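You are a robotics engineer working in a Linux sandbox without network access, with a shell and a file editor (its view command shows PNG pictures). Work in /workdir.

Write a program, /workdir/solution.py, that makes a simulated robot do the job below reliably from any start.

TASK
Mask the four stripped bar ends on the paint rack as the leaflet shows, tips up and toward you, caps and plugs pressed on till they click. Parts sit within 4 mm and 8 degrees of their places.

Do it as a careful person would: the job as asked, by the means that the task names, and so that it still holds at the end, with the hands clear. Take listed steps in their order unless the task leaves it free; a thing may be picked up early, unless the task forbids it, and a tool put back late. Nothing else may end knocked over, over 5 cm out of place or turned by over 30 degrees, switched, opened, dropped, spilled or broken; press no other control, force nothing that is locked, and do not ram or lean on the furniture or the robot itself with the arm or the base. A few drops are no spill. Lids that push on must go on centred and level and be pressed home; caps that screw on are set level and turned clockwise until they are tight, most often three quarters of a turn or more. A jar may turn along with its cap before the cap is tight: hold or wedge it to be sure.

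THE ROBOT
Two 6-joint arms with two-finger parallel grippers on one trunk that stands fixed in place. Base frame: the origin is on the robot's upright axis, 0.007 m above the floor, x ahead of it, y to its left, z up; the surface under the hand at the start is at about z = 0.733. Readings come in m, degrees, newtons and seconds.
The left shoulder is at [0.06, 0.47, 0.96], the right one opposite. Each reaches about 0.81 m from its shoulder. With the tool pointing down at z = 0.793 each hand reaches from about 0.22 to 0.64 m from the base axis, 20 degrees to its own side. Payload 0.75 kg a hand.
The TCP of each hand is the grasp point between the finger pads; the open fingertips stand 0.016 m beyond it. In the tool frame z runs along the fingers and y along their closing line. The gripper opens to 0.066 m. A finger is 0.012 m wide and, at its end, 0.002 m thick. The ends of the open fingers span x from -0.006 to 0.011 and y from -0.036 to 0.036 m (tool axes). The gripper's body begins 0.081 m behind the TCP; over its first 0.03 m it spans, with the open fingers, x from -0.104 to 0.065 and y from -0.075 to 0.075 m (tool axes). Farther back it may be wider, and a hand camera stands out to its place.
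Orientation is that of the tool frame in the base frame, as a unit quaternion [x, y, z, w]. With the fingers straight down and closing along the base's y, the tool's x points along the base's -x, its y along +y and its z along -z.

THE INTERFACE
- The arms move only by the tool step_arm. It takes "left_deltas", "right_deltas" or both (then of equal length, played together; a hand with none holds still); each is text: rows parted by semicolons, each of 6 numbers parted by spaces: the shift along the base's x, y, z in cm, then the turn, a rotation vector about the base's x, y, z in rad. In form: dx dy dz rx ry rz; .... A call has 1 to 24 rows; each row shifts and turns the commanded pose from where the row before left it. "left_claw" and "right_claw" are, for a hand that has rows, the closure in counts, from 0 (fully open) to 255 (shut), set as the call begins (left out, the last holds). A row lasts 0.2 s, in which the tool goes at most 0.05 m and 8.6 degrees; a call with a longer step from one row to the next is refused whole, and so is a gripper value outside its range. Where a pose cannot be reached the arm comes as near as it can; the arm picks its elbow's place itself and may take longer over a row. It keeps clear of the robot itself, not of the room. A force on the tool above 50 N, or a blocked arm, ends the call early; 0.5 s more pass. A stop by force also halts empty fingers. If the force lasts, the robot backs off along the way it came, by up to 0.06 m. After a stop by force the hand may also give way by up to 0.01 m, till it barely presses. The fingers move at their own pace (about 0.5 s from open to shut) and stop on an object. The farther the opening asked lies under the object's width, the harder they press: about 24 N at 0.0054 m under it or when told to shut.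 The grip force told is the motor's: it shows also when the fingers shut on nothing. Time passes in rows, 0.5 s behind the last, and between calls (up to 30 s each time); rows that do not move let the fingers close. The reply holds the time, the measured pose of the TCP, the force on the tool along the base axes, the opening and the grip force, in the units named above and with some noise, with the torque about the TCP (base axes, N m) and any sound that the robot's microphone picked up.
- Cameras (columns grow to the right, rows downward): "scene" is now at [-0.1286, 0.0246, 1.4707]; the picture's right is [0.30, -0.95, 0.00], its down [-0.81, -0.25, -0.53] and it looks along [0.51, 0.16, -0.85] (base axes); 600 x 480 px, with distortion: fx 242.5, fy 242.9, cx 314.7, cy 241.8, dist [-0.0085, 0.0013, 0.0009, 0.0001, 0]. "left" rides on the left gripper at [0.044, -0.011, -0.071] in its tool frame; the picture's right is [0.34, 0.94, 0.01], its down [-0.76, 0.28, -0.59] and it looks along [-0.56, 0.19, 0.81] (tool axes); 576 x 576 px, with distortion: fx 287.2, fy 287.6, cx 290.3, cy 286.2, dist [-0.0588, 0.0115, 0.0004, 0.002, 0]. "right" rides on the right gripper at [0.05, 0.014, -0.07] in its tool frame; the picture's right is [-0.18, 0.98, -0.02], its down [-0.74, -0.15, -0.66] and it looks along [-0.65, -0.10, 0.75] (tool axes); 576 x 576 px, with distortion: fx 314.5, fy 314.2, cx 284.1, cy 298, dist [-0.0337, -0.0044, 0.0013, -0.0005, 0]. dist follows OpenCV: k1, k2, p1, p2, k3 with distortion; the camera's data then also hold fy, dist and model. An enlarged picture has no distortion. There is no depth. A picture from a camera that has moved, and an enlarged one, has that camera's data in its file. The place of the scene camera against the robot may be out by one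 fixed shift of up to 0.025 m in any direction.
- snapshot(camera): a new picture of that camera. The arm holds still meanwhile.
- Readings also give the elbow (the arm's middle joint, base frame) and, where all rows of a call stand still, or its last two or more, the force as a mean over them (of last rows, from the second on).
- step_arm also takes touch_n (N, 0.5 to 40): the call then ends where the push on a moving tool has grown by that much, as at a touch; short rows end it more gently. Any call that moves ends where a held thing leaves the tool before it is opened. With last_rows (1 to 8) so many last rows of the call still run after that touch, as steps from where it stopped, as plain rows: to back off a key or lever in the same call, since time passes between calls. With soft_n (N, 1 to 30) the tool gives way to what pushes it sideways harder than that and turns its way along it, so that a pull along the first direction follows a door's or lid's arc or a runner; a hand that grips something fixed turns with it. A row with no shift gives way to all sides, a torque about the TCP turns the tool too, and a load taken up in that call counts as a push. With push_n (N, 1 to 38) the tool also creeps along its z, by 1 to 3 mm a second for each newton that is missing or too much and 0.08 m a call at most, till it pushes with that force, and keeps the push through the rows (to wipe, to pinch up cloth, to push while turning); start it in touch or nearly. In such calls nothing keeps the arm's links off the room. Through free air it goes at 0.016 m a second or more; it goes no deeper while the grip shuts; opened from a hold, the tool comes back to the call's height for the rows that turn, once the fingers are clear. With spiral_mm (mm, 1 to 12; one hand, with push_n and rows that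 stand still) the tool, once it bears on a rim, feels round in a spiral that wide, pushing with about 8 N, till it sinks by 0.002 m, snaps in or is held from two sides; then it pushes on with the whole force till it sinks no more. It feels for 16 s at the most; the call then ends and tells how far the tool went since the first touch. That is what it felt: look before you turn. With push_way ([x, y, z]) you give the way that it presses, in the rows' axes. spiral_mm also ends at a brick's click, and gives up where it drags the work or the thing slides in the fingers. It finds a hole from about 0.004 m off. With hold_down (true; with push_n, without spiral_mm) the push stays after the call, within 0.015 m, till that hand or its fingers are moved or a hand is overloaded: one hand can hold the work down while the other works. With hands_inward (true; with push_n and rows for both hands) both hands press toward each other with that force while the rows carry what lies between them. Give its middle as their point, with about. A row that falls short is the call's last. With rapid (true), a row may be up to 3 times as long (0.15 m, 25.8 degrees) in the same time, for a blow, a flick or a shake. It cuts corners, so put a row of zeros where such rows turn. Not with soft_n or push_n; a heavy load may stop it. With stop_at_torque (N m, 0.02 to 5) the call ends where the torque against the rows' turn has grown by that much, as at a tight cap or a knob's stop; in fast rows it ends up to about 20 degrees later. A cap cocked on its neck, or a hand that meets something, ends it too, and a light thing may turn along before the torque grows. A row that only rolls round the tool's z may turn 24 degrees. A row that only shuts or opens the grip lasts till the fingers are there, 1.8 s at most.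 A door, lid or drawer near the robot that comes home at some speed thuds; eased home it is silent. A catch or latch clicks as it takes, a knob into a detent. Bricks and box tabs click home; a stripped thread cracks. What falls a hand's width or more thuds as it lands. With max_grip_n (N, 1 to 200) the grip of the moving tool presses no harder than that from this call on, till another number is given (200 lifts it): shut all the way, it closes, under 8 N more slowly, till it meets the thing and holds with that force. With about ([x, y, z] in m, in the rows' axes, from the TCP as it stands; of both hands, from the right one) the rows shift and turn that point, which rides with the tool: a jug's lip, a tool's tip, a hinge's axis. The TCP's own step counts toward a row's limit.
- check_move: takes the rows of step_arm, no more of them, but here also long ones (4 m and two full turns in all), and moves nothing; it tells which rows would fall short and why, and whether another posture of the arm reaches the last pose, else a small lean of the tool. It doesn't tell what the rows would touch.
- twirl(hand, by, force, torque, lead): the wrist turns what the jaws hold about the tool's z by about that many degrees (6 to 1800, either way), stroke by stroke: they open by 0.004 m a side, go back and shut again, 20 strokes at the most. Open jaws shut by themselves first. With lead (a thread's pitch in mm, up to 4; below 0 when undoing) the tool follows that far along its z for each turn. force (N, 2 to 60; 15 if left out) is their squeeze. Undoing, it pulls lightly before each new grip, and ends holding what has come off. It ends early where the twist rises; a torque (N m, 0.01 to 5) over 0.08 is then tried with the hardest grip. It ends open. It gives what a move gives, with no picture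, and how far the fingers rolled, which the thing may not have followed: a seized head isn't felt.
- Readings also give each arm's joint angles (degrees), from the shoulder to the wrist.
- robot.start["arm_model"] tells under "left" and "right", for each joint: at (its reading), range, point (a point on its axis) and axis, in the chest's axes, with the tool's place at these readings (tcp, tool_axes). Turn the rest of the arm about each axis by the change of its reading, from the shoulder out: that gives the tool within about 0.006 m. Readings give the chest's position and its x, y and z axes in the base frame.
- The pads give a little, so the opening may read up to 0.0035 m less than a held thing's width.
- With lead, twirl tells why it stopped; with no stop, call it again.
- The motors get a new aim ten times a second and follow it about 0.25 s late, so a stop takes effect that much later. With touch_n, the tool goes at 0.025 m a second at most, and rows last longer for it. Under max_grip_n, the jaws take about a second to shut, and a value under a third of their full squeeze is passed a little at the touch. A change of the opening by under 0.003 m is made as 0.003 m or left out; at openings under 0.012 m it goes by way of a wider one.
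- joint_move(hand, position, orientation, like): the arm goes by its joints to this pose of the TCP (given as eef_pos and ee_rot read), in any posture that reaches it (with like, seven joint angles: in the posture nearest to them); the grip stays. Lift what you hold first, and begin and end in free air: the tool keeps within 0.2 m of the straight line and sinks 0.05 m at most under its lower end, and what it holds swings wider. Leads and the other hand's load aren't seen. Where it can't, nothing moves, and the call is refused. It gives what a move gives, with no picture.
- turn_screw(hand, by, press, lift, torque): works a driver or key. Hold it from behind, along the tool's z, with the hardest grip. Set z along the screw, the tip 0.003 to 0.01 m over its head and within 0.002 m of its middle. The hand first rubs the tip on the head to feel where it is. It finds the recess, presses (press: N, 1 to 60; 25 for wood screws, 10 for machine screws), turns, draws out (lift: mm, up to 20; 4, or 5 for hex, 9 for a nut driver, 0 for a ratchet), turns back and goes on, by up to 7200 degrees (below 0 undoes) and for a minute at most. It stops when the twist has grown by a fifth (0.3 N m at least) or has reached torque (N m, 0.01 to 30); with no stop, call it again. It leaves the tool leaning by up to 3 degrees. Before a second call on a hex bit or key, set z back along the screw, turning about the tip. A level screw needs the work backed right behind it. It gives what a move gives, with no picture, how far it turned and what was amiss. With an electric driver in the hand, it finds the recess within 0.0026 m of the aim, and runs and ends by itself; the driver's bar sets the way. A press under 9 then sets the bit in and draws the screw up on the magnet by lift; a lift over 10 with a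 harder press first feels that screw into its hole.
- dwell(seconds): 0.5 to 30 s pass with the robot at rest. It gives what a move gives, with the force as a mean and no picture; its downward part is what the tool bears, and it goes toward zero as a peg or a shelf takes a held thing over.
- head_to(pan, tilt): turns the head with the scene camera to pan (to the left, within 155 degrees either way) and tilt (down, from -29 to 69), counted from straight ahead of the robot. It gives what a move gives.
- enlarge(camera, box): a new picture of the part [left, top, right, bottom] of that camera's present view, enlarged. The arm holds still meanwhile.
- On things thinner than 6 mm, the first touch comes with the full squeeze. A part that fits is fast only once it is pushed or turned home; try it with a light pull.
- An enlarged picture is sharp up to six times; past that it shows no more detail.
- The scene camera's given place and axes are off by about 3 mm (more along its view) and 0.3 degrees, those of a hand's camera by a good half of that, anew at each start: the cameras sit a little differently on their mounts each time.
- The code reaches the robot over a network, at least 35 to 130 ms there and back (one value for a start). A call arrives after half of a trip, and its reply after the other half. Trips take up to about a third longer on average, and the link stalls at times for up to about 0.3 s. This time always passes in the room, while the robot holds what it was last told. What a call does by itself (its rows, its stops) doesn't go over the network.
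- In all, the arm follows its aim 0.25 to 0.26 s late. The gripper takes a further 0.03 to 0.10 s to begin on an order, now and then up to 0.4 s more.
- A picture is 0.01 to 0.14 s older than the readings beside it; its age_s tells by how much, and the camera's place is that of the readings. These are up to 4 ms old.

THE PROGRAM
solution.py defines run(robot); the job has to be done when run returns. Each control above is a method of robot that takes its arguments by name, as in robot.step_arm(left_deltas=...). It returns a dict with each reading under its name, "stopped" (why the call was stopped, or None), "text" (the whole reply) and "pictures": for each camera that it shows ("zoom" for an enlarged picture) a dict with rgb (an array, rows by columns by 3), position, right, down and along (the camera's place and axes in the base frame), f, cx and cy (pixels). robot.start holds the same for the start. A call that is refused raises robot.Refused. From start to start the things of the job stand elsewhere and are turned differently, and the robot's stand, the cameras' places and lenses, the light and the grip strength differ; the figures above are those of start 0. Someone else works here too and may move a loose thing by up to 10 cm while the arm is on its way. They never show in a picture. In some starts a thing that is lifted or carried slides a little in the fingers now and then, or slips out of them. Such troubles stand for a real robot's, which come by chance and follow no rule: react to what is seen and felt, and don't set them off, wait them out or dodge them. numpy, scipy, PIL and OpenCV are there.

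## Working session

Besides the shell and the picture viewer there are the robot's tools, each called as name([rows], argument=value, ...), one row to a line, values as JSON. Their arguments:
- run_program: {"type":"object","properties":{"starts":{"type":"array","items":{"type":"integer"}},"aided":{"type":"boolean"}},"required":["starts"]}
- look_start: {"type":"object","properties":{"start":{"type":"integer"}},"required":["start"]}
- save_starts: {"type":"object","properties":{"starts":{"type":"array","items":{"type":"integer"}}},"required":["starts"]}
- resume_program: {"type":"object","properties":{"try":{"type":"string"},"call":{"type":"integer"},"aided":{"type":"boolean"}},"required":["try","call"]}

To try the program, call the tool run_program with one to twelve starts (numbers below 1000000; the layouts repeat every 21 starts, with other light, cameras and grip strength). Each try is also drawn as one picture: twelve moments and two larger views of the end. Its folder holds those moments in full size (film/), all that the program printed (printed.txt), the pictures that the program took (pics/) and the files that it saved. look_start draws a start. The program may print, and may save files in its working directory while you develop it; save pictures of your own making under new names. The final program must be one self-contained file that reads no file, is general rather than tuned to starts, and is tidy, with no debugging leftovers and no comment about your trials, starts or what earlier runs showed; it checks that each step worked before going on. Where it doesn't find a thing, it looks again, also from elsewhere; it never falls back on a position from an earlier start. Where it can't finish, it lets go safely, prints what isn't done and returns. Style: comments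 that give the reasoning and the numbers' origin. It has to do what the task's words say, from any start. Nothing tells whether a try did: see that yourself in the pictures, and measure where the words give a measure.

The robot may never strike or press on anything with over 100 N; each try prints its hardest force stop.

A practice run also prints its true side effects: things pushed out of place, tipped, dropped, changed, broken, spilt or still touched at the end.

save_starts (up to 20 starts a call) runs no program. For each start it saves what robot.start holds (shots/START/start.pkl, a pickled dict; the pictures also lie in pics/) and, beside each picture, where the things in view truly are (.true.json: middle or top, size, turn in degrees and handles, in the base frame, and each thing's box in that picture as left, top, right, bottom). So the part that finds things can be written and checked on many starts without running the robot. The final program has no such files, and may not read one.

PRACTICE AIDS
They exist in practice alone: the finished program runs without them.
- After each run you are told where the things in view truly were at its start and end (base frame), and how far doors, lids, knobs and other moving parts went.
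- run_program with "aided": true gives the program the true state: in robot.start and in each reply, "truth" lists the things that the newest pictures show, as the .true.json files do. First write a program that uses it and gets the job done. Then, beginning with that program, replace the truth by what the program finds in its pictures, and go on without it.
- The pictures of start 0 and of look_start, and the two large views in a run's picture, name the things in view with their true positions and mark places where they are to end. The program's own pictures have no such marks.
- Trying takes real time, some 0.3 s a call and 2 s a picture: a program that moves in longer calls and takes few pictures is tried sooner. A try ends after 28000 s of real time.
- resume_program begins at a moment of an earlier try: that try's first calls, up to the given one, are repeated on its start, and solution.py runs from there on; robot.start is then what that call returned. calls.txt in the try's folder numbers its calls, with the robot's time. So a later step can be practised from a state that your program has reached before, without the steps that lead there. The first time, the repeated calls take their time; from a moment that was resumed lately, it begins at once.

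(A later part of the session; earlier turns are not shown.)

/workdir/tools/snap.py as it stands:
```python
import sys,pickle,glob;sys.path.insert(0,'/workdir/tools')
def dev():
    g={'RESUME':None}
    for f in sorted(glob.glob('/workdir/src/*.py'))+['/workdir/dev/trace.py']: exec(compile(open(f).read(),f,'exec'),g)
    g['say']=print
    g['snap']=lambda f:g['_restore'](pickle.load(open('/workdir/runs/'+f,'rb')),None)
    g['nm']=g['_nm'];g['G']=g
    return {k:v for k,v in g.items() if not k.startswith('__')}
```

```bash
cd /workdir && cat src/e_world.py && cat tools/mock.py
```

```text
# ---------------------------------------------------------------- what is known

class Thing:
    def __init__(self, kind, slot):
        self.kind, self.shape, self.slot = kind, SHAPES[kind], slot
        self.turn = np.eye(3)  # the orientation that its slot's small turn is counted from
        self.hand = None       # the side that holds it; its slot is then in that tool's frame
        self.seat = None       # the number of the pin that it is mounted over
        self.home = False      # seen to be all the way on
        self.known = False


class World:
    """One Kalman filter over the arms' and cameras' errors and the poses of all things.

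    The true tool lies degrees away from its reading, but nearly all of that is a fixed offset of
    each joint, which pictures of known things reveal. The rest, the "wobble", is remembered only
    as long as the hand stays near the same place.
    """
    OFFSETS = {"left": slice(0, 6), "right": slice(6, 12)}
    WOBBLE = {"left": slice(12, 18), "right": slice(18, 24)}
    MOUNT = {"left": slice(24, 30), "right": slice(30, 36), "scene": slice(36, 42)}
    TABLE, SCALE = 42, 43
    WOBBLE_SPREAD = spread(.5, .12)

    def __init__(self, start):
        kinds = ["rack", "holder"] + 4 * list(ORDER)
        self.things = [Thing(kind, slice(44 + 6 * i, 50 + 6 * i)) for i, kind in enumerate(kinds)]
        self.rack, self.holder = self.things[:2]
        self.joints, self.opening, self.last_look = {}, {}, {}
        self.at_pin, self.snaps, self.pops = None, Counter(), Counter()  # sounds, by the pin being worked at
        self.read(start)
        self.mounts = {side: inverse(arm_pose(side, self.joints[side])[0]) @ told_pose(start["pictures"][side])
                       for side in SIDES}  # each hand camera's pose in its tool's frame, as told
        self.x = np.zeros(44 + 6 * len(kinds))
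        self.x[[self.TABLE, self.SCALE]] = .74, 1.01
        self.P = np.zeros((len(self.x),) * 2)
        # The spreads are a little wider than the errors that the robot's description names.
        for side in SIDES:
            self.loosen(self.OFFSETS[side], np.diag(np.array([.8, .5, .5, 2.5, 1.5, 2]) * DEG) ** 2)
            self.loosen(self.WOBBLE[side], self.WOBBLE_SPREAD)
            self.loosen(self.MOUNT[side], spread(1.6, .2))
        self.loosen(self.MOUNT["scene"], spread(14, 1.2))
        self.P[self.TABLE, self.TABLE], self.P[self.SCALE, self.SCALE] = .012 ** 2, .06 ** 2

    @property
    def table(self):
        return self.x[self.TABLE]

    @property
    def scale(self):
        return self.x[self.SCALE]

    def known(self, kind=None):
        return [thing for thing in self.things if thing.known and kind in (None, thing.kind)]

    def missing(self, kind):
        return [thing for thing in self.things if thing.kind == kind and not thing.known]

    def held(self, side):
        return next((thing for thing in self.known() if thing.hand == side), None)

    def read(self, reply):
        for side in SIDES:
            self.joints[side], self.opening[side] = read_joints(reply, side), reply[side + "_grip_width"]
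        self.hear(reply)

    def hear(self, reply):
        """A cap or plug snaps as it takes, and pops if it comes loose again."""
        heard = str(reply.get("heard"))
        self.snaps[self.at_pin] += heard.count("snap") + heard.count("click")
        self.pops[self.at_pin] += heard.count("pop")

    def clicks_owed(self, number):
        """How many of the cap and plug over this pin are not known to be fast."""
        return sum(bool(self.mounted(kind, number)) for kind in CLICKING) - self.snaps[number] + self.pops[number]

    def loosen(self, slot, covariance):
        self.P[slot, slot] += covariance

    # Each of the next four returns a pose and its twist per entry of the state.

    def tool(self, side):
        T, per_joint = arm_pose(side, self.joints[side] + self.x[self.OFFSETS[side]])
        J = np.zeros((6, len(self.x)))
        J[:, self.OFFSETS[side]], J[:, self.WOBBLE[side]] = per_joint, np.eye(6)
        return nudged(T, self.x[self.WOBBLE[side]]), J

    def _carried(self, side, local, slot):
        tool, J = self.tool(side) if side else (np.eye(4), np.zeros((6, len(self.x))))
        T = tool @ nudged(local, self.x[slot])
        J = lever(T[:3, 3] - tool[:3, 3]) @ J
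        J[:, slot] = both(tool)
        return T, J

    def camera(self, picture):
        name = picture.camera
        if name == "scene":
            return self._carried(None, picture.told, self.MOUNT[name])
        return self._carried(name, self.mounts[name], self.MOUNT[name])

    def locate(self, thing):
        return self._carried(thing.hand, frame(R=thing.turn), thing.slot)

    def pose(self, thing):
        return self.locate(thing)[0]

    def skin(self, shape, pose):
        return apply(pose, shape.skin * self.scale)

    def _relative(self, viewer, thing):
        (A, JA), (B, JB) = viewer, self.locate(thing)
        return inverse(A) @ B, both(A.T) @ (JB - lever(B[:3, 3] - A[:3, 3]) @ JA)

    def expected(self, picture, thing):
        """The thing's pose as the picture should show it, and its twist per entry of the state."""
        T, J = self._relative(self.camera(picture), thing)
        T[:3, 3] /= self.scale
        J[:3, self.SCALE] -= T[:3, 3]
        J[:3] /= self.scale
        return T, J

    def to_picture(self, picture, pose):
        T = inverse(self.camera(picture)[0]) @ pose
        return frame(T[:3, 3] / self.scale, T[:3, :3])

    def from_picture(self, picture, pose):
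        return self.camera(picture)[0] @ frame(pose[:3, 3] * self.scale, pose[:3, :3])

    def mounted(self, kind, number):
        return next((thing for thing in self.known(kind) if thing.seat == number), None)

    def is_covered(self, thing):
        """Whether another part is mounted on top of this one."""
        return (thing.seat is not None and thing.kind not in CLICKING
                and any(self.mounted(kind, thing.seat) for kind in ORDER[ORDER.index(thing.kind) + 1:]))

    def loose(self, kind):
        return [thing for thing in self.known(kind) if thing.seat is None]

    def open_seats(self, kind):
        return [number for number in range(4) if not self.mounted(kind, number)]

    def seat_on(self, kind, number):
        """What a part is mounted on, and its pose in that thing's frame (unscaled)."""
        if kind == "spindle":
            return self.rack, frame((pin_foot(number) + (PIN_HEIGHT - TRAVEL[kind]) * EZ) * MM)
        if kind == "plug":
            home = on_bend(BEND) + (TIP_LENGTH - STEM) * TIP_AXIS
            return self.mounted("bar", number), frame(home * MM, rot(EY * (np.pi / 2 - BEND)))
        return self.mounted("spindle", number), frame(EZ * (SPINDLE_HEIGHT - TRAVEL[kind]) * MM, rot(EZ * np.pi))

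    def seat(self, kind, number):
        """A part's pose when it is home. What isn't mounted yet is taken to be in its place."""
        base, local = self.seat_on(kind, number)
        under = self.pose(base) if base else self.seat("bar" if kind == "plug" else "spindle", number)
        pose = under @ frame(local[:3, 3] * self.scale, local[:3, :3])
        # A bar end is square to the rack, whichever way its spindle is turned.
        return spun(pose, self.pose(self.rack) @ local) if kind == "bar" else pose

    def proud(self, thing):
        """How far a mounted part is short of home."""
        return (inverse(self.seat(thing.kind, thing.seat)) @ self.pose(thing))[2, 3]

    def skew(self, bar):
        """The angle by which a mounted bar end is off square."""
        return heading((inverse(self.seat("bar", bar.seat)) @ self.pose(bar))[:3, 0])

    def _put(self, thing, pose, J, noise, hand=None):
        """Forget where the thing was. J tells what its new pose depends on."""
        linked = J @ self.P
        self.P[thing.slot], self.P[:, thing.slot] = linked, linked.T
        self.P[thing.slot, thing.slot] = linked @ J.T + noise
        self.x[thing.slot] = np.r_[pose[:3, 3], 0, 0, 0]
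        thing.turn, thing.hand, thing.seat, thing.home, thing.known = pose[:3, :3].copy(), hand, None, False, True

    def put_on_table(self, thing, pose, doubt=30.0, lies_flat=True):
        J = np.zeros((6, len(self.x)))
        J[2, self.TABLE] = 1
        lift, tilt = (.2, .3) if lies_flat else (3, 6)
        self._put(thing, pose, J, spread([doubt, doubt, lift], [tilt, tilt, 3]))

    def put_on(self, thing, base, local, noise):
        """The thing sits on another, at `local` (unscaled) in that one's frame."""
        T, J = self.locate(base)
        arm = T[:3, :3] @ local[:3, 3]
        J = lever(arm * self.scale) @ J
        J[:3, self.SCALE] += arm
        self._put(thing, frame(T[:3, 3] + arm * self.scale, (T @ local)[:3, :3]), J, noise)

    def put_in_hand(self, thing, side, held, noise):
        """The pads centre and square the thing; along them it stays where it was seen."""
        J = self._relative(self.tool(side), thing)[1]
        self._put(thing, held, J * np.array([1, 0, 1, 0, 1, 0])[:, None], noise, side)

    def put_on_seat(self, thing, number, pose):
        """The part is on its seat, at about this pose. All these fits have some play."""
        base = self.seat_on(thing.kind, number)[0]
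        local = inverse(self.pose(base)) @ pose
        cocked = angle_between(pose[:3, 2], self.seat(thing.kind, number)[:3, 2]) > 5 * DEG
        noise = spread(2, 5) if cocked else spread([.4, .4, 2], [1.5, 1.5, 3])
        self.put_on(thing, base, frame(local[:3, 3] / self.scale, local[:3, :3]), both(pose) @ noise @ both(pose).T)
        thing.seat = number

    def swing(self, number, angle):
        """What is mounted over a pin was turned about it."""
        pivot = self.seat("bar", number)
        for thing in self.known():
            if thing.seat == number:
                pose = pivot @ frame(R=rot(EZ * angle)) @ inverse(pivot) @ self.pose(thing)
                self.x[thing.slot], thing.turn = np.r_[pose[:3, 3], 0, 0, 0], pose[:3, :3]

    def jostle(self, number):
        """What is mounted over a pin was touched: it may have rocked in its play and swung round."""
        pivot = self.seat("bar", number)[:3, 3]
        J = np.zeros((len(self.x), 6))
        for thing in self.known():
            if thing.seat == number:
                J[thing.slot] = lever(self.pose(thing)[:3, 3] - pivot)
                self.loosen(thing.slot, spread(.3, .7))
        self.P += J @ spread(.3, [.8, .8, 3]) @ J.T

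    def prepare(self, picture):
        """Let the wobble fade by the way gone since the last picture, and note what hides what."""
        side, picture.covers = picture.camera, []
        if side != "scene":
            way = twist_between(self.last_look.get(side, np.eye(4)), picture.told)
            keep = np.exp(-np.linalg.norm(way / np.repeat([.15, 30 * DEG], 3)) - .02)
            self.last_look[side], slot = picture.told, self.WOBBLE[side]
            self.x[slot] *= keep
            self.P[slot] *= keep
            self.P[:, slot] *= keep
            self.loosen(slot, (1 - keep ** 2) * self.WOBBLE_SPREAD)
            mount, opening = nudged(self.mounts[side], self.x[self.MOUNT[side]]), self.opening[side]
            picture.covers.append((side, 0, picture.size,
                                   lambda points: behind_fingers(opening, mount[:3, 3], apply(mount, points))))
        for thing in self.known():
            self.add_cover(picture, thing)

    def add_cover(self, picture, thing):
        pose = self.expected(picture, thing)[0]
        pixels, back = picture.project(apply(pose, thing.shape.skin[::5])), inverse(pose)
        if picture.inside(pixels).any():
            picture.covers.append((thing, pixels.min(0) - 8, pixels.max(0) + 8,
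                                   lambda points: thing.shape.hides(back[:3, 3], apply(back, points))))

    def absorb(self, picture, sightings):
        """Update the state from {thing: sighting}; returns those that agree with all the rest."""
        if not sightings:
            return {}
        before = self.x.copy()
        weights = np.ones(len(sightings))
        for _ in range(4):
            rows = [(sighting, *self.expected(picture, thing)) for thing, sighting in sightings.items()]
            H = np.vstack([sighting.root @ J for sighting, _, J in rows])
            misfit = np.concatenate([sighting.misfit(T) for sighting, T, _ in rows]) + H @ (self.x - before)
            HP = H @ self.P
            gain = np.linalg.solve(HP @ H.T + np.diag(np.repeat(1 / weights, 6)), HP).T
            self.x = before + gain @ misfit
            squares = ((misfit - H @ (self.x - before)).reshape(-1, 6) ** 2).sum(1)
            weights = 1 / (1 + (squares / 25) ** 2)
        self.P -= gain @ HP
        self.P = (self.P + self.P.T) / 2
        return {thing: sighting for (thing, sighting), square in zip(sightings.items(), squares) if square < 80}

    def preview(self, side, q):
        """How the bearings of the things that a hand would see from these joint angles depend on the state."""
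        now, self.joints[side] = self.joints[side], q
        camera, mount = self._carried(side, self.mounts[side], self.MOUNT[side]), self.mounts[side]
        self.joints[side] = now
        things = self.known()
        places = apply(inverse(camera[0]), np.array([self.x[thing.slot][:3] for thing in things]))
        shown = ((places[:, 2] < .38) & (abs(places[:, :2]).max(1) < .75 * places[:, 2])
                 & ~behind_fingers(self.opening[side], mount[:3, 3], apply(mount, places)))
        return np.vstack([np.zeros((0, len(self.x)))] + [
            np.c_[np.eye(2), -places[i, :2] / places[i, 2]] @ self._relative(camera, things[i])[1][:3] / places[i, 2]
            for i in np.flatnonzero(shown)])

    def observe(self, picture, things, at_least=1):
        """Look for things where they are expected and learn from them; returns {thing: sighting}.

        While the camera's pose is vague only the small, round things match, and it takes several
        to be sure of them. They settle it, and a second round gets the long ones.
        """
        matched = self.match(picture, things)
        seen = self.absorb(picture, matched if len(matched) >= at_least else {})
        if seen:
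            seen.update(self.absorb(picture, self.match(picture, [t for t in things if t not in seen])))
        return seen

    def sight(self, picture, thing, poses, reach, freedom=spread(2, 3), floor=.45):
        """The best fit to a thing that is near one of these poses, if its quality is over the floor."""
        poses = [self.to_picture(picture, pose) for pose in poses]
        sighting = picture.best_fit(thing.shape, poses, reach, freedom, thing, tries=4 + len(poses) // 50)
        if sighting and sighting.quality > floor and shows_colour(picture, thing, sighting.pose):
            return sighting
        return None

    def in_view(self, picture, thing):
        """The thing's expected outline, if enough of it shows to know it by."""
        pose = self.expected(picture, thing)[0]
        if any(cover[0] is thing for cover in picture.covers) and picture.f * MM > .65 * pose[2, 3]:
            outline = picture.outline(thing.shape, pose, thing)
            if len(outline[0]) >= max(22, .1 * len(thing.shape.edges)):
                return outline
        return None

    def match(self, picture, things):
        entries, options, rows, noise = [], [], [], []
        for thing in things:
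            outline = self.in_view(picture, thing)
            if outline is None:
                continue
            (points, pixels, normals), (pose, J) = outline, self.expected(picture, thing)
            middle = apply(pose, points).mean(0)
            per_m = picture.f / middle[2]
            row = per_m * np.c_[np.eye(2), -middle[:2] / middle[2]] @ (lever(middle - pose[:3, 3]) @ J)[:3]
            reach = 3.5 * np.sqrt(np.diag(row @ self.P @ row.T).max()) + 2 * MM * per_m
            scores, step = picture.shift_scores(pixels, normals, min(reach, 90), MM * per_m)
            found = np.array(peaks(scores, .2, 2)[:6])
            if len(found):
                # A true outline scores 0.4 to 0.9 and clutter up to about 0.25.
                worth = 30 * (found[:, 0] - .15) * min(1, len(points) / 70) ** .5
                options.append(np.c_[worth, (found[:, 1:] - len(scores) // 2) * step])
                noise.append(np.linalg.inv(normals.T @ normals / len(normals) + .01 * np.eye(2)) * step ** 2)
                entries.append((thing, pose, J, per_m))
                rows.append(row)
        if not entries:
            return {}
        H = np.vstack(rows)
        S = H @ self.P @ H.T + block_diag(*noise)
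        shifts = consistent_shifts(options, S, noise)
        if not shifts:
            return {}
        used = np.ravel([(2 * i, 2 * i + 1) for i in shifts])
        gain = np.linalg.solve(S[np.ix_(used, used)], H[used] @ self.P).T
        change, P = gain @ np.concatenate(list(shifts.values())), self.P - gain @ H[used] @ self.P
        sightings = {}
        for i, shift in shifts.items():
            thing, pose, J, per_m = entries[i]
            start = shifted(nudged(pose, J @ change), np.r_[shift - rows[i] @ change, 0] / per_m)
            sighting = picture.fit(thing.shape, start, 2 * J @ P @ J.T + spread(.5, .7), thing)
            if sighting and sighting.quality > .33:
                sightings[thing] = sighting
        return sightings


def consistent_shifts(options, S, noise):
    """Choose at most one shift per thing, so that together they are likeliest.

    options holds rows (worth, du, dv) for each thing, S the joint covariance of all shifts.
    Each of the best rows is tried as a seed and then grown by whatever fits it best.
    """
    def grow(seed):
        mean, cov, chosen, total, offers = np.zeros(len(S)), S, {}, 0.0, seed
        while offers:
            gains = []
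            for i, rows in offers.items():
                pair = slice(2 * i, 2 * i + 2)
                off, own = rows[:, 1:] - mean[pair], cov[pair, pair]
                gain = rows[:, 0] - (np.sum(off @ np.linalg.inv(own) * off, 1)
                                     + np.log(np.linalg.det(own) / np.linalg.det(noise[i]))) / 2
                gains.append((gain.max(), i, gain.argmax()))
            gain, i, row = max(gains)
            if gain < 0:
                break
            pair, total, chosen[i] = slice(2 * i, 2 * i + 2), total + gain, offers[i][row, 1:]
            share = cov[:, pair] @ np.linalg.inv(cov[pair, pair])
            mean, cov = mean + share @ (chosen[i] - mean[pair]), cov - share @ cov[pair]
            offers = {j: rows for j, rows in enumerate(options) if j not in chosen}
        return total, chosen

    seeds = sorted(((row[0], i, j) for i, rows in enumerate(options) for j, row in enumerate(rows)), reverse=True)
    return max((grow({i: options[i][j:j + 1]}) for _, i, j in seeds[:8]), key=lambda result: result[0])[1]


# usage: mock.py layout [event ...]   idealised robot + ray-cast pictures; logs in tmp/mockN/
import sys,os,time,pickle,shutil,json,glob;sys.path.insert(0,'/workdir/tools')
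from snap import *;G=dev()['G'];globals().update({k:v for k,v in G.items() if not k.startswith('__')})
COL=dict(rack=(200,170,90),holder=(190,160,90),spindle=(190,140,95),collar=(20,140,140),bar=(200,200,205),cap=(230,100,20),plug=(230,200,20))
def cast(shape,eye,d):
    best=np.full(len(d),np.inf);N=np.zeros((len(d),3))
    def hit(t,ok,n):
        m=ok&(t>0)&(t<best);best[m]=t[m];N[m]=n(m) if callable(n) else n
    for tb in shape.tubes:
        a=tb[3:6];o=eye-tb[:3]+a*1e-4;L=tb[6]+2e-4;ro=tb[7]+1e-4;ri=max(tb[8]-1e-4,0);oa=o@a;da=d@a+1e-12;op=o-oa*a;A=(d*d).sum(1)-da**2;B=d@op;C=op@op
        for r,sg in((ro,-1),(ri,1)):
            if r: disc=B*B-A*(C-r*r);t=(-B+sg*np.sqrt(np.abs(disc)))/A;h=oa+t*da;hit(t,(disc>0)&(h>0)&(h<L),lambda m:-sg*(op+t[m,None]*(d[m]-da[m,None]*a))/r*(.55 if sg>0 else 1))
        for h,sg in((0,-1),(L,1)): t=(h-oa)/da;rr=C+2*B*t+A*t*t;hit(t,(rr<ro*ro)&(rr>ri*ri),sg*a)
    for P in shape.blocks:
        s=P[:,:3]@eye+P[:,3];r=d@P[:,:3].T+1e-12;t=-s/r;tin=np.where(r<0,t,-9);i=tin.argmax(1);t0=tin.max(1);hit(t0,t0<np.where(r>0,t,9).min(1),lambda m:P[i[m],:3])
    return best,N
class FS: tubes=[];blocks=[np.unique(FINGER.equations.round(7),axis=0)];skin=FINGER_CORNERS
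class Mock:
    class Refused(Exception): pass
    def __init__(s,n,events=()):
        s.start=pickle.load(open('/workdir/shots/%d/start.pkl'%n,'rb'));J=snap('../data/w%d.pkl'%n);s.W=W=J.world;s.wide=J.wide;s.bare=J.clutter.bare;s.clutter=J.clutter;s.rng=np.random.default_rng(n)
        s.T={t:W.pose(t) for t in W.known()};s.held={h:None for h in SIDES};s.q={h:read_joints(s.start,h) for h in SIDES};s.off={h:s.rng.normal(size=6)*[.6,.3,.3,2,1,1.5]*DEG for h in SIDES}
        s.cmd={h:arm_pose(h,s.q[h]-friction(s.q[h])[1])[0] for h in SIDES};s.w=dict(left=.066,right=.066);s.t=0;s.events=dict(e.split('=') for e in events);s.picks=0;s.snapped=set();s.hits=set()
    def tool(s,h): return arm_pose(h,s.q[h]+s.off[h])[0]
    def reply(s,**k):
        r=dict(clock=s.t,stopped=None,text='clock',pictures={});r.update(k)
        for h in SIDES:
            T=arm_pose(h,s.q[h])[0];r.update({h+'_eef_pos':T[:3,3].round(4),h+'_ee_rot':Rotation.from_matrix(T[:3,:3]).as_quat().round(3),h+'_joint angles':np.insert(s.q[h]*MIRROR[h]/DEG,2,0).round(1),h+'_grip_width':s.w[h],h+'_gripper_force':10.*bool(s.held[h]),h+'_ft_force':[0,0,0]})
        return r
    def place(s,t,T): s.T[t]=T;s.W.x[t.slot]=np.r_[T[:3,3],0,0,0];t.turn=T[:3,:3]
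    def fall(s,t,T):
        sk=t.shape.skin*s.W.scale;c=sk.mean(0);d=-T[2,:3];hh=lambda d:((sk-c)@d.T).max(0)
        for a in [.05]*60+[.01]*20+[.002]*20: D=unit(np.vstack([d,d+a*unit(s.rng.normal(size=(40,3)))]));d=D[hh(D).argmin()]
        v=T[:3,:3]@d;ax=np.cross(v,-EZ);R=rot(unit(ax)*angle_between(v,-EZ))@T[:3,:3];p=apply(T,c)-R@c;p[2]=s.W.table-(sk@R[2]).min();s.place(t,frame(p,R))
    def release(s,h):
        t=s.held[h][0];s.held[h]=None;T=s.T[t]
        for n in s.W.open_seats(t.kind):
            S=s.W.seat(t.kind,n);l=(inverse(S)@T)[:3,3]
            if np.hypot(*l[:2])<.003 and -.004<l[2]<TRAVEL[t.kind]*MM*s.W.scale: s.place(t,spun(S,T)@frame(R=rot(EZ*s.rng.normal()*1*DEG)));t.seat=n;return
        s.fall(t,T)
    def step_arm(s,**k):
        h='left' if 'left_deltas' in k else 'right';rows=np.array([r.split() for r in k[h+'_deltas'].split(';')],float);rows[:,:3]/=100;out={}
        assert len(rows)<=24 and np.linalg.norm(rows[:,:3],axis=1).max()<=.05 and np.linalg.norm(rows[:,3:],axis=1).max()<=.15
        if h+'_claw' in k:
            w=.066*(1-k[h+'_claw']/255)
            if s.held[h] and w>s.w[h]: s.release(h)
            if not s.held[h]:
                B=inverse(s.tool(h))
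                for t,T in s.T.items():
                    L=apply(B@T,t.shape.skin*s.W.scale);y=L[(L[:,0]>-4)&(L[:,0]<11)&(L[:,2]<15.7)&(L[:,2]>-5)&(abs(L[:,1])<s.w[h]/2+0),1] if 0 else L[(L[:,0]>-.004)&(L[:,0]<.011)&(L[:,2]<.0157)&(L[:,2]>-.005)&(abs(L[:,1])<s.w[h]/2),1]
                    if len(y) and np.ptp(y)>w: s.held[h]=t,shifted(B@T,-EY*(y.max()+y.min())/2);w=max(np.ptp(y)-.001,w+.001);s.picks+=t.seat is None;t.seat=None;s.way=0;break
                s.w[h]=w
        arm=G['_D'].job.arms[h]
        for row in rows:
            s.cmd[h]=nudged(s.cmd[h],row);qc=arm_joints(h,s.cmd[h],s.q[h][3]);s.t+=.2
            if not np.isfinite(qc).all(): print('UNREACHABLE',G['_D'].n);continue
            if arm.strain.any() or getattr(s,'strained',0): continue
            band,sag=friction(s.q[h]);band,sag=friction(qc+sag);s.q[h]=np.clip(s.q[h],qc+sag-band,qc+sag+band);T=s.tool(h)
            if s.held[h]:
                t,H=s.held[h];s.place(t,T@H);s.way+=np.linalg.norm(row[:3]);ev=s.events.get(str(s.picks),'')
                if s.way>.07 and ev[:4] in('slip','drop'):
                    del s.events[str(s.picks)]
                    if ev=='slip': s.held[h]=t,frame(PAD+[.002,0,.003],rot(EY*.15))@frame(-PAD)@H
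                    else: s.held[h]=None;s.w[h]=max(0,s.w[h]-.006);a=[float(x) for x in ev[4:].split(',')];P=s.T[t];s.fall(t,frame([a[3],a[4],.8],rot(EZ*a[2]*DEG)@rot(EX*a[0]*DEG)@rot(EY*a[1]*DEG)));out['stopped']='the held thing left';s.cmd[h]=arm_pose(h,s.q[h])[0];break
            pts=apply(T,np.vstack([finger_points(s.w[h]),body_points(s.W,h)]))
            if pts[:,2].min()<s.W.table-.001: s.hits.add(('table',G['_D'].n))
            if s.held[h] and np.linalg.norm(row[:3])>.012: pts=np.vstack([pts,s.W.skin(t.shape,s.T[t])[::5]])
            pts=pts[pts[:,2]<s.W.table+.13]
            for t,P in s.T.items():
                if len(pts) and not(s.held[h] and s.held[h][0] is t):
                    if not hasattr(t.shape,'tree'): t.shape.tree=cKDTree(t.shape.skin)
                    if t.shape.tree.query(apply(inverse(P),pts)/s.W.scale,distance_upper_bound=.001)[0].min()<1 and np.linalg.norm(row[:3])>.005: s.hits.add((nm(t),G['_D'].n))
        if arm.strain.any() or getattr(s,'strained',0):
            qc=qc-arm.strain;band,sag=friction(s.q[h]);s.q[h]=np.clip(s.q[h],qc+sag-band,qc+sag+band);s.strained=arm.strain.any();tip=apply(s.tool(h),PAD)
            for t,P in s.T.items():
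                if t.kind in CLICKING and t not in s.snapped and np.linalg.norm(apply(P,EZ*.018)-tip)<.015 and abs(arm.strain).max()>1.4*DEG: s.snapped.add(t);out['heard']='snap'
        s.t+=.5;return s.reply(**out)
    def dwell(s,seconds): s.t+=seconds;return s.reply()
    def head_to(s,**k): return s.reply()
    def snapshot(s,camera): return dict(pictures={camera:s.enlarge(camera,[0,0,600,480] if camera=='scene' else [0,0,576,576])['pictures']['zoom']})
    def enlarge(s,camera,box):
        d=s.start['pictures'][camera];Hh,Ww=d['rgb'].shape[:2];assert 0<=box[0]<box[2]<=Ww and 0<=box[1]<box[3]<=Hh,box;z=Ww/(box[2]-box[0]);f=d['f']*z;cx=(d['cx']-box[0])*z;cy=(d['cy']-box[1])*z
        if camera=='scene': told=s.wide.told;C=nudged(told,np.r_[.01,-.01,.005,.003,.004,0])
        else: told=arm_pose(camera,s.q[camera])[0]@s.W.mounts[camera];C=s.tool(camera)@shifted(s.W.mounts[camera],np.array([1,-1,1])*MM)
        v,u=np.mgrid[:Hh,:Ww];D=np.dstack([(u+.5-cx)/f,(v+.5-cy)/f,np.ones_like(u)])@C[:3,:3].T;eye=C[:3,3];depth=np.where(D[...,2]<-.01,(s.W.table-eye[2])/D[...,2],9)
        b=s.bare[s.clutter.cells((eye+D[::4,::4]*depth[::4,::4,None]).reshape(-1,3))].reshape(Hh//4,Ww//4);im=cv2.resize(np.where(b[...,None]>0,np.float32([110,85,70]),np.float32([60,90,70])),(Ww,Hh))
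        bodies=[(t.shape,T@np.diag([s.W.scale]*3+[1]),COL[t.kind]) for t,T in s.T.items()]
        if camera!='scene': bodies+=[(FS,s.tool(camera)@np.diag([1,g,1,1])@frame(EY*s.w[camera]/2),(25,25,25)) for g in(1,-1)]
        for sh,T,col in bodies:
            P=apply(inverse(C)@T,sh.skin[::1 if sh is FS else 9])
            if P[:,2].max()<.01: continue
            px=f*P[:,:2]/np.maximum(P[:,2:],.005)+(cx,cy);m=8+.003*f/max(P[:,2].min(),.03);lo=np.clip(px.min(0)-m,0,(Ww,Hh)).astype(int);hi=np.clip(px.max(0)+m,0,(Ww,Hh)).astype(int)
            if (hi<=lo).any(): continue
            w=np.s_[lo[1]:hi[1],lo[0]:hi[0]];B=np.linalg.inv(T);t,N=cast(sh,apply(B,eye),D[w].reshape(-1,3)@B[:3,:3].T);t=t.reshape(depth[w].shape);m=t<depth[w];depth[w][m]=t[m]
            N=N[m.ravel()];im[w][m]=np.array(col)*(.2+.35*np.linalg.norm(N,axis=1)+.4*(N@T[:3,:3].T)@unit(np.array([-.3,.2,1])))[:,None]
        im=np.clip(cv2.GaussianBlur(im,(0,0),.7),0,255).astype(np.uint8)
        return dict(pictures={'zoom':dict(rgb=im,f=f,cx=cx,cy=cy,position=told[:3,3],right=told[:3,0],down=told[:3,1],along=told[:3,2])})
if __name__=='__main__':
    n=int(sys.argv[1]);M=Mock(n,sys.argv[2:]);d='/workdir/runs/mock%d'%n;shutil.rmtree(d,True);os.makedirs(d);os.chdir(d);D=G['_D'];D.n=0
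    G['say']=lambda *a:print('%4d %6.1f '%(D.n,D.clock)+'  '*D.depth,*a,file=open('say.txt','a'));t0=time.time();G['run'](M)
    print('mock',n,'calls',D.n,'%.0fs'%(time.time()-t0),'mounted',sum(t.seat is not None for t in M.T),'snapped',len(M.snapped),'skew',[round(float(M.W.skew(b)/DEG),1) for b in M.W.known('bar') if b.seat is not None],'hits',sorted(M.hits,key=lambda e:e[1])[:12])
```

```bash
cd /workdir && cat src/f_search.py
```

```text
# ---------------------------------------------------------------- finding things

# Hue (degrees) and saturation ranges of the parts' tops, wide enough for the cameras' colour casts.
# Shape tells the parts apart; colour only rules out look-alikes such as the painted bar ends.
COLOURS = {"collar": ((150, 215), (.25, 1)), "cap": ((-5, 36), (.45, 1)), "plug": ((37, 70), (.45, 1)),
           "spindle": ((8, 55), (.15, .65)), "bar": ((-60, 300), (0, .3))}
# The circles on top of an upright part: their height and radii, and a radius with plain colour (mm).
TOP_CIRCLES = {"collar": (8.5, (16, 11.5), 14), "cap": (14, (15.5,), 7), "plug": (25.5, (10.3,), 5),
               "spindle": (69, (9.8,), 4), "bar": (RING_HEIGHT, (16, 11), 13.5)}
# Which way is down in a part's own frame when it lies on its side: the faces of its convex hull.
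ON_SIDE = {"spindle": [(1, 0, .08)], "collar": [], "cap": [EX], "plug": [EX],
           "bar": [(.075, .993, -.089), (.075, -.993, -.089)]}


def has_colour(kind, rgb, slack=0):
    """Which of these colours (... x 3) a part of that kind may have. Its shaded sides need a slack of 1."""
    hue, saturation, value = cv2.cvtColor(np.float32(rgb).reshape(-1, 1, 3) / 255, cv2.COLOR_RGB2HSV)[:, 0].T
    hue = (hue + 60) % 360 - 60
    (hue_low, hue_high), (low, high) = COLOURS[kind] + slack * np.array([[-7, 7], [-.12, .18]])
    return ((hue >= hue_low) & (hue <= hue_high) & (saturation >= low) & (saturation <= high)
            & (value > (.18 if kind == "bar" else 0)))


def shows_colour(picture, thing, pose):
    """Whether the picture has a part's colour where it would show at this pose."""
    points = thing.shape.skin[::7]
    points = apply(pose, points[~thing.shape.hides(inverse(pose)[:3, 3], points)])
    pixels = picture.project(points[picture.shows(points, thing)])
    return len(pixels) > 0 and has_colour(thing.kind, sample(picture.smooth, pixels), slack=1).mean() > .45


def standing(kind, place, yaw=0.0):
    """The pose of a thing that stands upright at that place."""
    if kind == "bar":  # its ring is taller than its tube, so it tips forward a little
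        return frame(place + .3 * MM * EZ, rot(EZ * yaw) @ rot(EY * 1.1 * DEG))
    return frame(place, rot(EZ * yaw))


def lying(world, kind, place, down, yaw_step):
    """The poses, at all yaws, of a part that rests on that place with `down` (own frame) downward."""
    tip = rot(unit(np.cross(down, -EZ) + 1e-9 * EY) * angle_between(np.array(down), -EZ))
    skin = world.skin(SHAPES[kind], frame(R=tip))
    centred = frame(-np.r_[skin[:, :2].mean(0), skin[:, 2].min()], tip)
    yaws = np.arange(0, 360, yaw_step) if kind == "bar" or abs(tip[2, 2]) < .999 else [0]
    return [frame(place, rot(EZ * yaw * DEG)) @ centred for yaw in yaws]


class TopView:
    """A picture laid out on the table's plane, a pixel per mm; rows follow x and columns y."""
    CORNER, SIZE = np.array([.16, -.64]), (680, 1280)  # all that the arms can reach

    def __init__(self, world, picture):
        self.world, self.picture, self.level = world, picture, world.table
        camera = world.camera(picture)[0]
        self.eye, back = camera[:3, 3], inverse(camera)
        lens = np.r_[np.c_[np.eye(2) * picture.f, picture.centre], [EZ]]
        plane = lens @ np.c_[back[:3, 1] * MM, back[:3, 0] * MM, apply(back, np.r_[self.CORNER, self.level])]
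        self.rgb, self.covered = (
            cv2.warpPerspective(image, plane, self.SIZE[::-1], flags=cv2.INTER_LINEAR | cv2.WARP_INVERSE_MAP)
            for image in (picture.rgb, picture.rgb.any(2).astype(np.uint8)))
        rows, columns = np.ogrid[:self.SIZE[0], :self.SIZE[1]]
        behind = plane[2, 0] * columns + plane[2, 1] * rows + plane[2, 2] < .02
        self.rgb[behind] = self.covered[behind] = 0
        self.field = edge_field(self.rgb)

    def magnification(self, height):
        return (self.eye[2] - self.level) / (self.eye[2] - self.level - height)

    def foot(self, column, row, height):
        """The place on the table under a point of that height which shows at this pixel."""
        shown = self.CORNER + np.array([row, column]) * MM
        return np.r_[self.eye[:2] + (shown - self.eye[:2]) / self.magnification(height), self.level]

    def pixels(self, points):
        shown = self.eye[:2] + (points[:, :2] - self.eye[:2]) * self.magnification(points[:, 2:] - self.level)
        return (shown - self.CORNER)[:, ::-1] / MM

    def circles(self, kind):
        """Places where the top of an upright part of that kind seems to be, likeliest first."""
        height, radii, plain = TOP_CIRCLES[kind]
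        height *= self.world.scale * MM
        size = self.world.scale * self.magnification(height)
        v, u = np.mgrid[-24:25, -24:25]
        ring = sum(np.exp(-(np.hypot(u, v) - radius * size) ** 2 / 1.5) for radius in radii)
        scores = sum(cv2.filter2D(channel, -1, wave(2 * np.arctan2(v, u)) * ring / ring.sum())
                     for channel, wave in zip(self.field, (np.cos, np.sin)))
        angle = np.arange(16) * np.pi / 8
        dimmest = .8 * np.median(self.rgb[self.covered > 0][::50]) if kind == "bar" else 0
        places = []
        for _, column, row in peaks(scores, .3, 4):
            colour = np.median(sample(self.rgb, [column, row] + plain * size * np.c_[np.cos(angle), np.sin(angle)]), 0)
            if has_colour(kind, colour)[0] and colour.min() >= dimmest:
                places.append(self.foot(column, row, height))
        return places

    def boards(self, half_x, half_y, height, yaws):
        """Places and yaws at which a board's top face (sizes in mm) seems to be, likeliest first."""
        height *= self.world.scale * MM
        half_x, half_y = (round(half * self.world.scale * self.magnification(height) / 2) for half in (half_x, half_y))
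        cos, sin = edge_field(cv2.resize(self.rgb, None, fx=.5, fy=.5, interpolation=cv2.INTER_AREA))
        found = []
        for yaw in yaws:
            turn = cv2.getRotationMatrix2D((cos.shape[1] / 2, cos.shape[0] / 2), yaw / DEG, 1)
            upright = cv2.warpAffine(np.float32(cos * np.cos(2 * yaw) - sin * np.sin(2 * yaw)), turn,
                                     cos.shape[::-1], flags=cv2.INTER_LINEAR | cv2.WARP_INVERSE_MAP)
            ends = cv2.dilate(cv2.blur(upright, (1, 2 * half_x + 1)), np.ones((1, 2)))
            sides = cv2.dilate(cv2.blur(-upright, (2 * half_y + 1, 1)), np.ones((2, 1)))
            edges = np.array([np.roll(ends, half_y, 1), np.roll(ends, -half_y, 1),
                              np.roll(sides, half_x, 0), np.roll(sides, -half_x, 0)])
            for score, column, row in peaks(edges.mean(0) + edges.min(0), .5, 10)[:3]:
                found.append((score, self.foot(*(2 * turn @ [column, row, 1] - .5), height), yaw))
        return [entry[1:] for entry in sorted(found, key=lambda entry: -entry[0])]

    def strays(self, kind, bare):
        """Places where something of that kind's colour shows on what was bare, likeliest first."""
        explained = np.zeros(self.SIZE, np.uint8)
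        for thing in self.world.known():
            pose = self.world.pose(thing)
            points = thing.shape.skin if thing.kind in ORDER else thing.shape.edges[:, :3]
            for pixel in self.pixels(apply(pose, points * self.world.scale)).clip(-9999, 9999):
                cv2.circle(explained, (int(pixel[0]), int(pixel[1])), 5, 1, -1)
        coloured = cv2.dilate(np.uint8(has_colour(kind, self.rgb, slack=.5).reshape(self.SIZE)), np.ones((5, 5)))
        open_ground = cv2.resize(bare, self.SIZE[::-1]) & cv2.erode(self.covered, np.ones((9, 9))) & (1 - explained)
        scores = cv2.GaussianBlur(np.hypot(*self.field) ** 2 * coloured * open_ground, (0, 0), 12)
        return [self.foot(column, row, 12 * MM) for _, column, row in peaks(scores, .03, 20)]


def adopt(world, picture, thing, sighting, floor=0.0):
    """Enter a thing on its line of sight, where it rests that high over the table or on the rack."""
    pose, eye = world.from_picture(picture, sighting.pose), world.camera(picture)[0][:3, 3]
    upright = thing.kind not in ORDER or pose[2, 2] > np.cos(10 * DEG)
    if upright:
        pose = standing(thing.kind, pose[:3, 3], heading(pose[:3, 0]))
    lowest = (world.skin(thing.shape, pose)[:, 2].min() if thing.kind in ORDER else pose[2, 3]) - world.table
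    ray, top = pose[:3, 3] - eye, RACK_HEIGHT * world.scale * MM
    low, high = (shifted(pose, ray * (level - lowest) / ray[2]) for level in (floor, top))
    on_rack = is_over_rack(world, thing, high) and (is_over_rack(world, thing, low) or lowest > top / 2)
    world.put_on_table(thing, high if on_rack else low, lies_flat=upright)
    thing.known = bool(world.absorb(picture, {thing: sighting}))
    if thing.known:
        world.add_cover(picture, thing)


def is_over_rack(world, thing, pose):
    if thing.kind not in ORDER or not world.rack.known:
        return False
    middle = apply(inverse(world.pose(world.rack)), world.skin(thing.shape, pose).mean(0))
    return (abs(middle[:2]) < np.array(RACK_HALF) * world.scale * MM).all()


def search_freedom(world, pose):
    """How far a fit may stray from a rough pose: mostly along the view, while the scale is vague."""
    freedom = spread(2, 2)
    freedom[:3, :3] += np.outer(pose[:3, 3], pose[:3, 3]) * (.04 if len(world.known()) < 3 else .006) ** 2
    return freedom


def is_taken(world, place):
    return any(np.linalg.norm(world.pose(thing)[:3, 3] - place) < .015 for thing in world.known() if thing.kind in ORDER)


def find_at(world, picture, kind, places, height=0.0):
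    """Enter the missing parts of a kind at those of the places where one shows best."""
    found = []
    for place in places:
        if not is_taken(world, place):
            yaws = np.arange(0, 360, 3) * DEG if kind == "bar" else [0]
            poses = [world.to_picture(picture, standing(kind, place, yaw)) for yaw in yaws]
            sighting = picture.best_fit(SHAPES[kind], poses, 3 * MM, search_freedom(world, poses[0]))
            if sighting and sighting.quality > (.42 if kind == "bar" else .52):
                found.append((sighting, place))
    for sighting, place in sorted(found, key=lambda entry: -entry[0].quality):
        if world.missing(kind) and not is_taken(world, place):
            adopt(world, picture, world.missing(kind)[0], sighting, height)


def find_upright(world, picture):
    """Search a picture for the boards and upright parts whose places aren't known."""
    for kind in ("cap", "collar", "spindle", "bar"):
        if world.missing(kind):
            find_at(world, picture, kind, TopView(world, picture).circles(kind)[:12 if kind == "bar" else 50])
    if not world.rack.known:  # it faces the robot
        boards = TopView(world, picture).boards(*RACK_HALF, RACK_HEIGHT, np.arange(-36, 37, 1.2) * DEG)
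        find_board(world, picture, world.rack, [standing("rack", *board) for board in boards[:12]])
    holes = np.outer([-1.5, -.5, .5, 1.5], EY * PLUG_PITCH * world.scale * MM)
    if not world.holder.known:  # it is under a row of plugs, or at any angle under a last one
        tops = TopView(world, picture).circles("plug")[:10]
        rows = [(a, heading(b - a) + np.pi / 2) for a, b in combinations(tops, 2)
                if abs(np.linalg.norm(b - a) / (PLUG_PITCH * world.scale * MM) - [1, 2, 3]).min() < .12]
        rows = rows or product(tops[:2], np.arange(0, 180, 2) * DEG)
        find_board(world, picture, world.holder, [standing("holder", *row) @ frame(hole) for row in rows for hole in holes])
    if world.holder.known and world.missing("plug"):
        floor = HOLE_FLOOR * world.scale * MM
        find_at(world, picture, "plug", apply(world.pose(world.holder), holes + EZ * floor), floor)


def find_board(world, picture, thing, poses):
    poses = [world.to_picture(picture, pose) for pose in poses]
    sighting = poses and picture.best_fit(thing.shape, poses, 3 * MM, search_freedom(world, poses[0]), tries=5)
    if sighting and sighting.quality > .4:
        adopt(world, picture, thing, sighting)


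def find_fallen(world, picture, thing, bare):
    """Search a picture for a part that lies on any of its faces or, failing that, leans on something."""
    kind, places = thing.kind, TopView(world, picture).strays(thing.kind, bare)
    if kind == "bar":
        leaning_ways = [rot(EX * roll * DEG) @ [slope, 0, -1] for roll in range(-120, 121, 30) for slope in (-.25, 0, .25)]
    else:
        leaning_ways = [rot(EY * tilt * DEG) @ -EZ for tilt in range(15, 91 if kind == "collar" else 180, 15)]
    reach = np.ptp(thing.shape.skin, axis=0).max() / 3 + 10 * MM
    for downs, count in (([-EZ, *ON_SIDE[kind]] + [EZ] * (kind != "collar"), 6), (leaning_ways, 2)):
        sightings = []
        for place in places[:count]:
            poses = [pose for down in downs for pose in lying(world, kind, place, down, 12 if reach < .03 else 5)]
            sightings.append(world.sight(picture, thing, poses, reach, spread(8, 8), .5))
        if any(sightings):
            return adopt(world, picture, thing, max(filter(None, sightings), key=lambda sighting: sighting.merit))


def find_on_seat(world, picture, thing, number, swing=6):
    """Look for a part anywhere along a seat or cocked at its mouth, a bar end swung by up to so many degrees."""
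    kind = thing.kind
    seat, travel = world.seat(kind, number), TRAVEL[kind] * world.scale * MM
    offsets = [frame(EZ * proud) for proud in steps(0, travel, 3 * MM)]
    offsets += [frame(EZ * (travel - depth * MM), rot(rot(EZ * way * DEG) @ EY * tilt * DEG))
                for depth, tilt in ((7, 8), (3, 8), (5, 16), (2, 16), (2, 25), (0, 34))
                for way in ((0,) if kind == "bar" else range(0, 360, 45 if tilt < 20 else 20))]
    poses = [seat @ frame(R=rot(EZ * yaw * DEG)) @ offset
             for yaw in (steps(-swing, swing, 4) if kind == "bar" else (0,)) for offset in offsets]
    sighting = world.sight(picture, thing, poses, 3 * MM)
    if sighting:
        seen = inverse(seat) @ world.from_picture(picture, sighting.pose)
        straight = seat @ frame(EZ * (inverse(seat) @ poses[sighting.choice])[2, 3], rot(EZ * heading(seen[:3, 0])))
        world.put_on_seat(thing, number, poses[sighting.choice] if seen[2, 2] < np.cos(6 * DEG) else straight)
    thing.known = bool(sighting and world.absorb(picture, {thing: sighting}))
    thing.home = thing.known and world.proud(thing) < 2.8 * MM
    return thing.known


def find_swung(world, picture, thing, swing):
    """Look for a mounted bar end, or its plug, that may have swung by up to so many degrees."""
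    pivot, yaws = world.seat("bar", thing.seat), steps(-swing, swing, 2.5) * DEG
    poses = [pivot @ frame(R=rot(EZ * yaw)) @ inverse(pivot) @ world.pose(thing) for yaw in yaws]
    sighting = world.sight(picture, thing, poses, 4 * MM)
    if not sighting:
        return False
    world.swing(thing.seat, yaws[sighting.choice])
    world.jostle(thing.seat)
    found = bool(world.absorb(picture, {thing: sighting}))
    world.prepare(picture)
    return found


def find_missing(world, picture, bare):
    """Search a picture for all whose place isn't known: on the open seats, upright, and fallen."""
    for kind, number in product(ORDER, range(4)):
        base = world.seat_on(kind, number)[0]
        if world.missing(kind) and base and base.known and not world.mounted(kind, number):
            find_on_seat(world, picture, world.missing(kind)[0], number, 40)
    world.prepare(picture)
    find_upright(world, picture)
    for kind in ORDER:
        for thing in world.missing(kind):
            find_fallen(world, picture, thing, bare)


def stitched(tiles):
    """One picture's data from enlarged parts of the same view."""
    f = tiles[0]["f"]
    corners = np.array([(np.array(corner) - (tile["cx"], tile["cy"])) * f / tile["f"]
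                        for tile in tiles for corner in ((0, 0), np.shape(tile["rgb"])[1::-1])])
    centre, size = -corners.min(0), tuple(int(n) for n in np.ptp(corners, axis=0))
    rgb = np.zeros(size[::-1] + (3,), np.uint8)
    for tile in tiles:
        zoom = f / tile["f"]
        place = np.c_[np.eye(2) * zoom, centre - zoom * np.array([tile["cx"], tile["cy"]])]
        source = np.ascontiguousarray(tile["rgb"], np.uint8)
        core = np.pad(np.ones(np.subtract(source.shape[:2], 6), np.uint8), 3)
        inner = cv2.warpAffine(core, place, size, flags=cv2.INTER_NEAREST) > 0
        rgb[inner] = cv2.warpAffine(source, place, size, flags=cv2.INTER_CUBIC)[inner]
    return dict(tiles[0], rgb=rgb, cx=centre[0], cy=centre[1])
```

```bash
cd /workdir && cat tools/log.sh && bash tools/log.sh mock7 236 256 170 && bash tools/log.sh mock7 378 392 200
```

```text
#!/bin/bash
# log.sh run [from] [to] [width]
grep -v '^  File\|^    [a-zA-Z~^]\|^   *[~^]' /workdir/runs/$1/say.txt | awk -v a=${2:-0} -v b=${3:-99999} '($1+0>=a && $1+0<=b) || $1!~/^[0-9]/' | sed 's/  */ /g;s/\[ /[/g;s/ \]/]/g' | cut -c1-${4:-170}
 236 361.2 see left collar3:74/0 collar1:79/0 collar2:86/0 spindle2:89/0 spindle0:86/0 spindle1:83/0 bar2:74/0 rack2:94/2 collar0:76/0 bar1:87/1 spindle3:86/2 bar3:53/1 w
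 236 361.2 sight bar0 q 0.92 #21/45 [0. 0. -0.] [0. -0. -0.]
 236 361.2 held bar0 [39.1 -1.5 48.6] [-0.3 -0.1 -0.2] w 20.9
 237 362.9 line [0.5382 0.0163 0.8514] [0. -0. 0.] [0. -0. 0.] F [0 0 0] w 20.9/10.0
 237 362.9 settle 0 [0. -0. 0.] [0. -0. 0.] q [-49. 53. 50. 24. 51. 120.]
 238 362.9 see left collar3:74/0 collar2:86/0 collar1:79/0 spindle2:94/0 spindle1:86/0 spindle0:87/0 rack2:93/1 bar2:68/1 collar0:75/0 bar1:91/1 spindle3:84/1 wob [-0. 0.
 238 362.9 sight bar0 q 0.92 #6/45 [-0. 0. 0.] [0. -0. -0.]
 238 362.9 held bar0 [39.1 -1.5 48.6] [-0.4 -0.1 -0.2] w 20.9
 239 364.0 settle 1 [0.1 -0.2 0.2] [0. 0.1 0.1] q [-49. 54. 50. 24. 51. 120.]
 242 367.3 slide 31.9/0.1 28.4/0.2 25.0/0.1
 243 367.3 see left collar3:74/0 collar1:80/0 collar2:86/1 spindle0:89/0 spindle1:93/0 rack2:96/0 spindle2:96/0 collar0:80/0 spindle3:74/0 cap3:87/1 bar2:41/60 wob [-0. -
 243 367.3 sight bar0 q 0.93 #22/45 [0. 0. 0.] [0. 0. -0.]
 243 367.3 held bar0 [39.1 -1.5 48.6] [-0.4 -0.1 -0.2] w 20.9
 247 371.7 slide 18.4/0.3 10.9/0.5 4.8/0.3 0.5/0.1
 248 372.6 grip 31.9 F [0 0 0] w 31.8/0.0
 249 375.1 line [0.5382 0.0164 0.8617] [0.1 0.1 -0.1] [-0.1 -0. 0.] F [0 0 0] w 31.8/0.0
 250 375.1 see left spindle2:89/0 collar3:74/0 collar1:80/0 collar2:85/0 cap3:80/0 rack2:94/1 spindle0:86/0 spindle1:82/0 bar2:76/1 spindle3:66/0 bar1:88/1 cap1:82/1 bar3
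 250 375.1 sight bar0 q 0.76 #19/95 [0. -0.1 0.3] [-0.2 0.4 -2.4]
 250 375.1 inspect bar0 proud 0.2 home True owed 0 skew [-2.6]
 250 375.1 PLAN (bar3,carry(right 1.2 pitch 16 from [0.584 -0.248 0.735] to [0.593 -0.11 0.79]),0) cpu 0.8
 250 375.1 pick right bar3 carry(right 1.2 pitch 16 from [0.584 -0.248 0.735] to [0.593 -0.11 0.79])
 252 384.7 travel left [0.3 0.45 1.044] [-0. -0.1 0.] [0. 0. -0.] q [-5. -22. 115. 0. 87. -5.] cpu 0.1
 253 389.0 travel right [0.534 -0.254 0.802] [0.2 -0. -0.1] [-0. 0.1 0.1] q [25. 34. 93. -1. 34. 29.] cpu 0.1
 254 389.0 see right bar2:84/0 bar3:79/0 wob [-0. 0.1 0.1] [-0. 0. 0.]
 255 391.5 line [0.5339 -0.2481 0.7581] [-0.1 0.1 0.] [0. 0. -0.] F [0 0 0] w 31.8/0.0
 256 392.6 settle 1 [0.1 0.2 0.1] [0.1 -0.1 -0.] q [25. 40. 93. -2. 28. 30.]
 378 548.3 see left spindle3:97/0 bar0:93/0 bar1:90/0 collar0:98/0 collar3:98/0 wob [0. -0. -0.1] [-0. -0. 0.]
 378 548.3 sight cap3 q 0.93 #1/72 [-0.2 -0. -0.2] [1.6 -0.2 -145.5]
 378 548.3 inspect cap3 proud 0.2 home True owed 1 skew [-2.2]
 378 548.3 press cap3
 379 550.0 travel left [0.6 0.075 0.874] [-0.3 -0.3 -0.1] [0.1 0. -0.] q [-37. 51. 51. 2. 46. -4.] cpu 0.0
 380 550.0 see left bar1:94/0 cap3:91/0 spindle3:91/0 collar0:97/0 bar0:92/0 wob [0. -0. -0.] [-0. -0. 0.]
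 381 551.9 line [0.5993 0.0747 0.8521] [-0.3 -0.3 -0.1] [0. -0. -0.] F [0 0 0] w 6.0/0.0
 381 551.9 settle 0 [-0.3 -0.3 0.4] [0. -0. -0.] q [-37. 52. 53. 2. 43. -4.]
 382 553.0 slide 0.5/0.3
 386 556.8 bear_on -0.1/0.1:0N -0.2/0.1:0N -0.2/0.1:0N -0.2/0.2:0N
 387 558.7 line [0.5996 0.0746 0.8741] [-0.2 -0.3 0.3] [0. -0.1 0.] F [0 0 0] w 6.0/0.0
 388 558.7 see left spindle3:92/0 bar0:92/0 collar0:98/0 bar1:95/0 wob [0. -0. -0.1] [-0. -0. 0.]
 388 558.7 sight cap3 q 0.91 #1/72 [-0.1 0.1 -0.1] [-0. 0. -0.]
 388 558.7 inspect cap3 proud 0.5 home True owed 0 skew [-1.9]
 388 558.7 PLAN (cap0,carry(right 1.7 pitch 40 from [0.477 0.015 0.734] to [0.595 -0.048 0.815]),1) cpu 0.4
 388 558.7 pick right cap0 carry(right 1.7 pitch 40 from [0.477 0.015 0.734] to [0.595 -0.048 0.815])
 389 564.0 travel left [0.3 0.45 1.044] [-0.3 -0.5 0.] [-0. -0. -0.] q [-5. -22. 115. 0. 87. -5.] cpu 0.0
 389 564.0 !! TIGHT 0.3 clutter 0
 391 570.0 travel right [0.473 0.015 0.802] [0.1 0.2 -0.2] [-0. 0. 0.] q [60. 58. 55. -43. 53. 82.] cpu 0.1
 392 570.0 see right cap0:93/0 wob [-0. -0. -0.] [0. -0. 0.]
```

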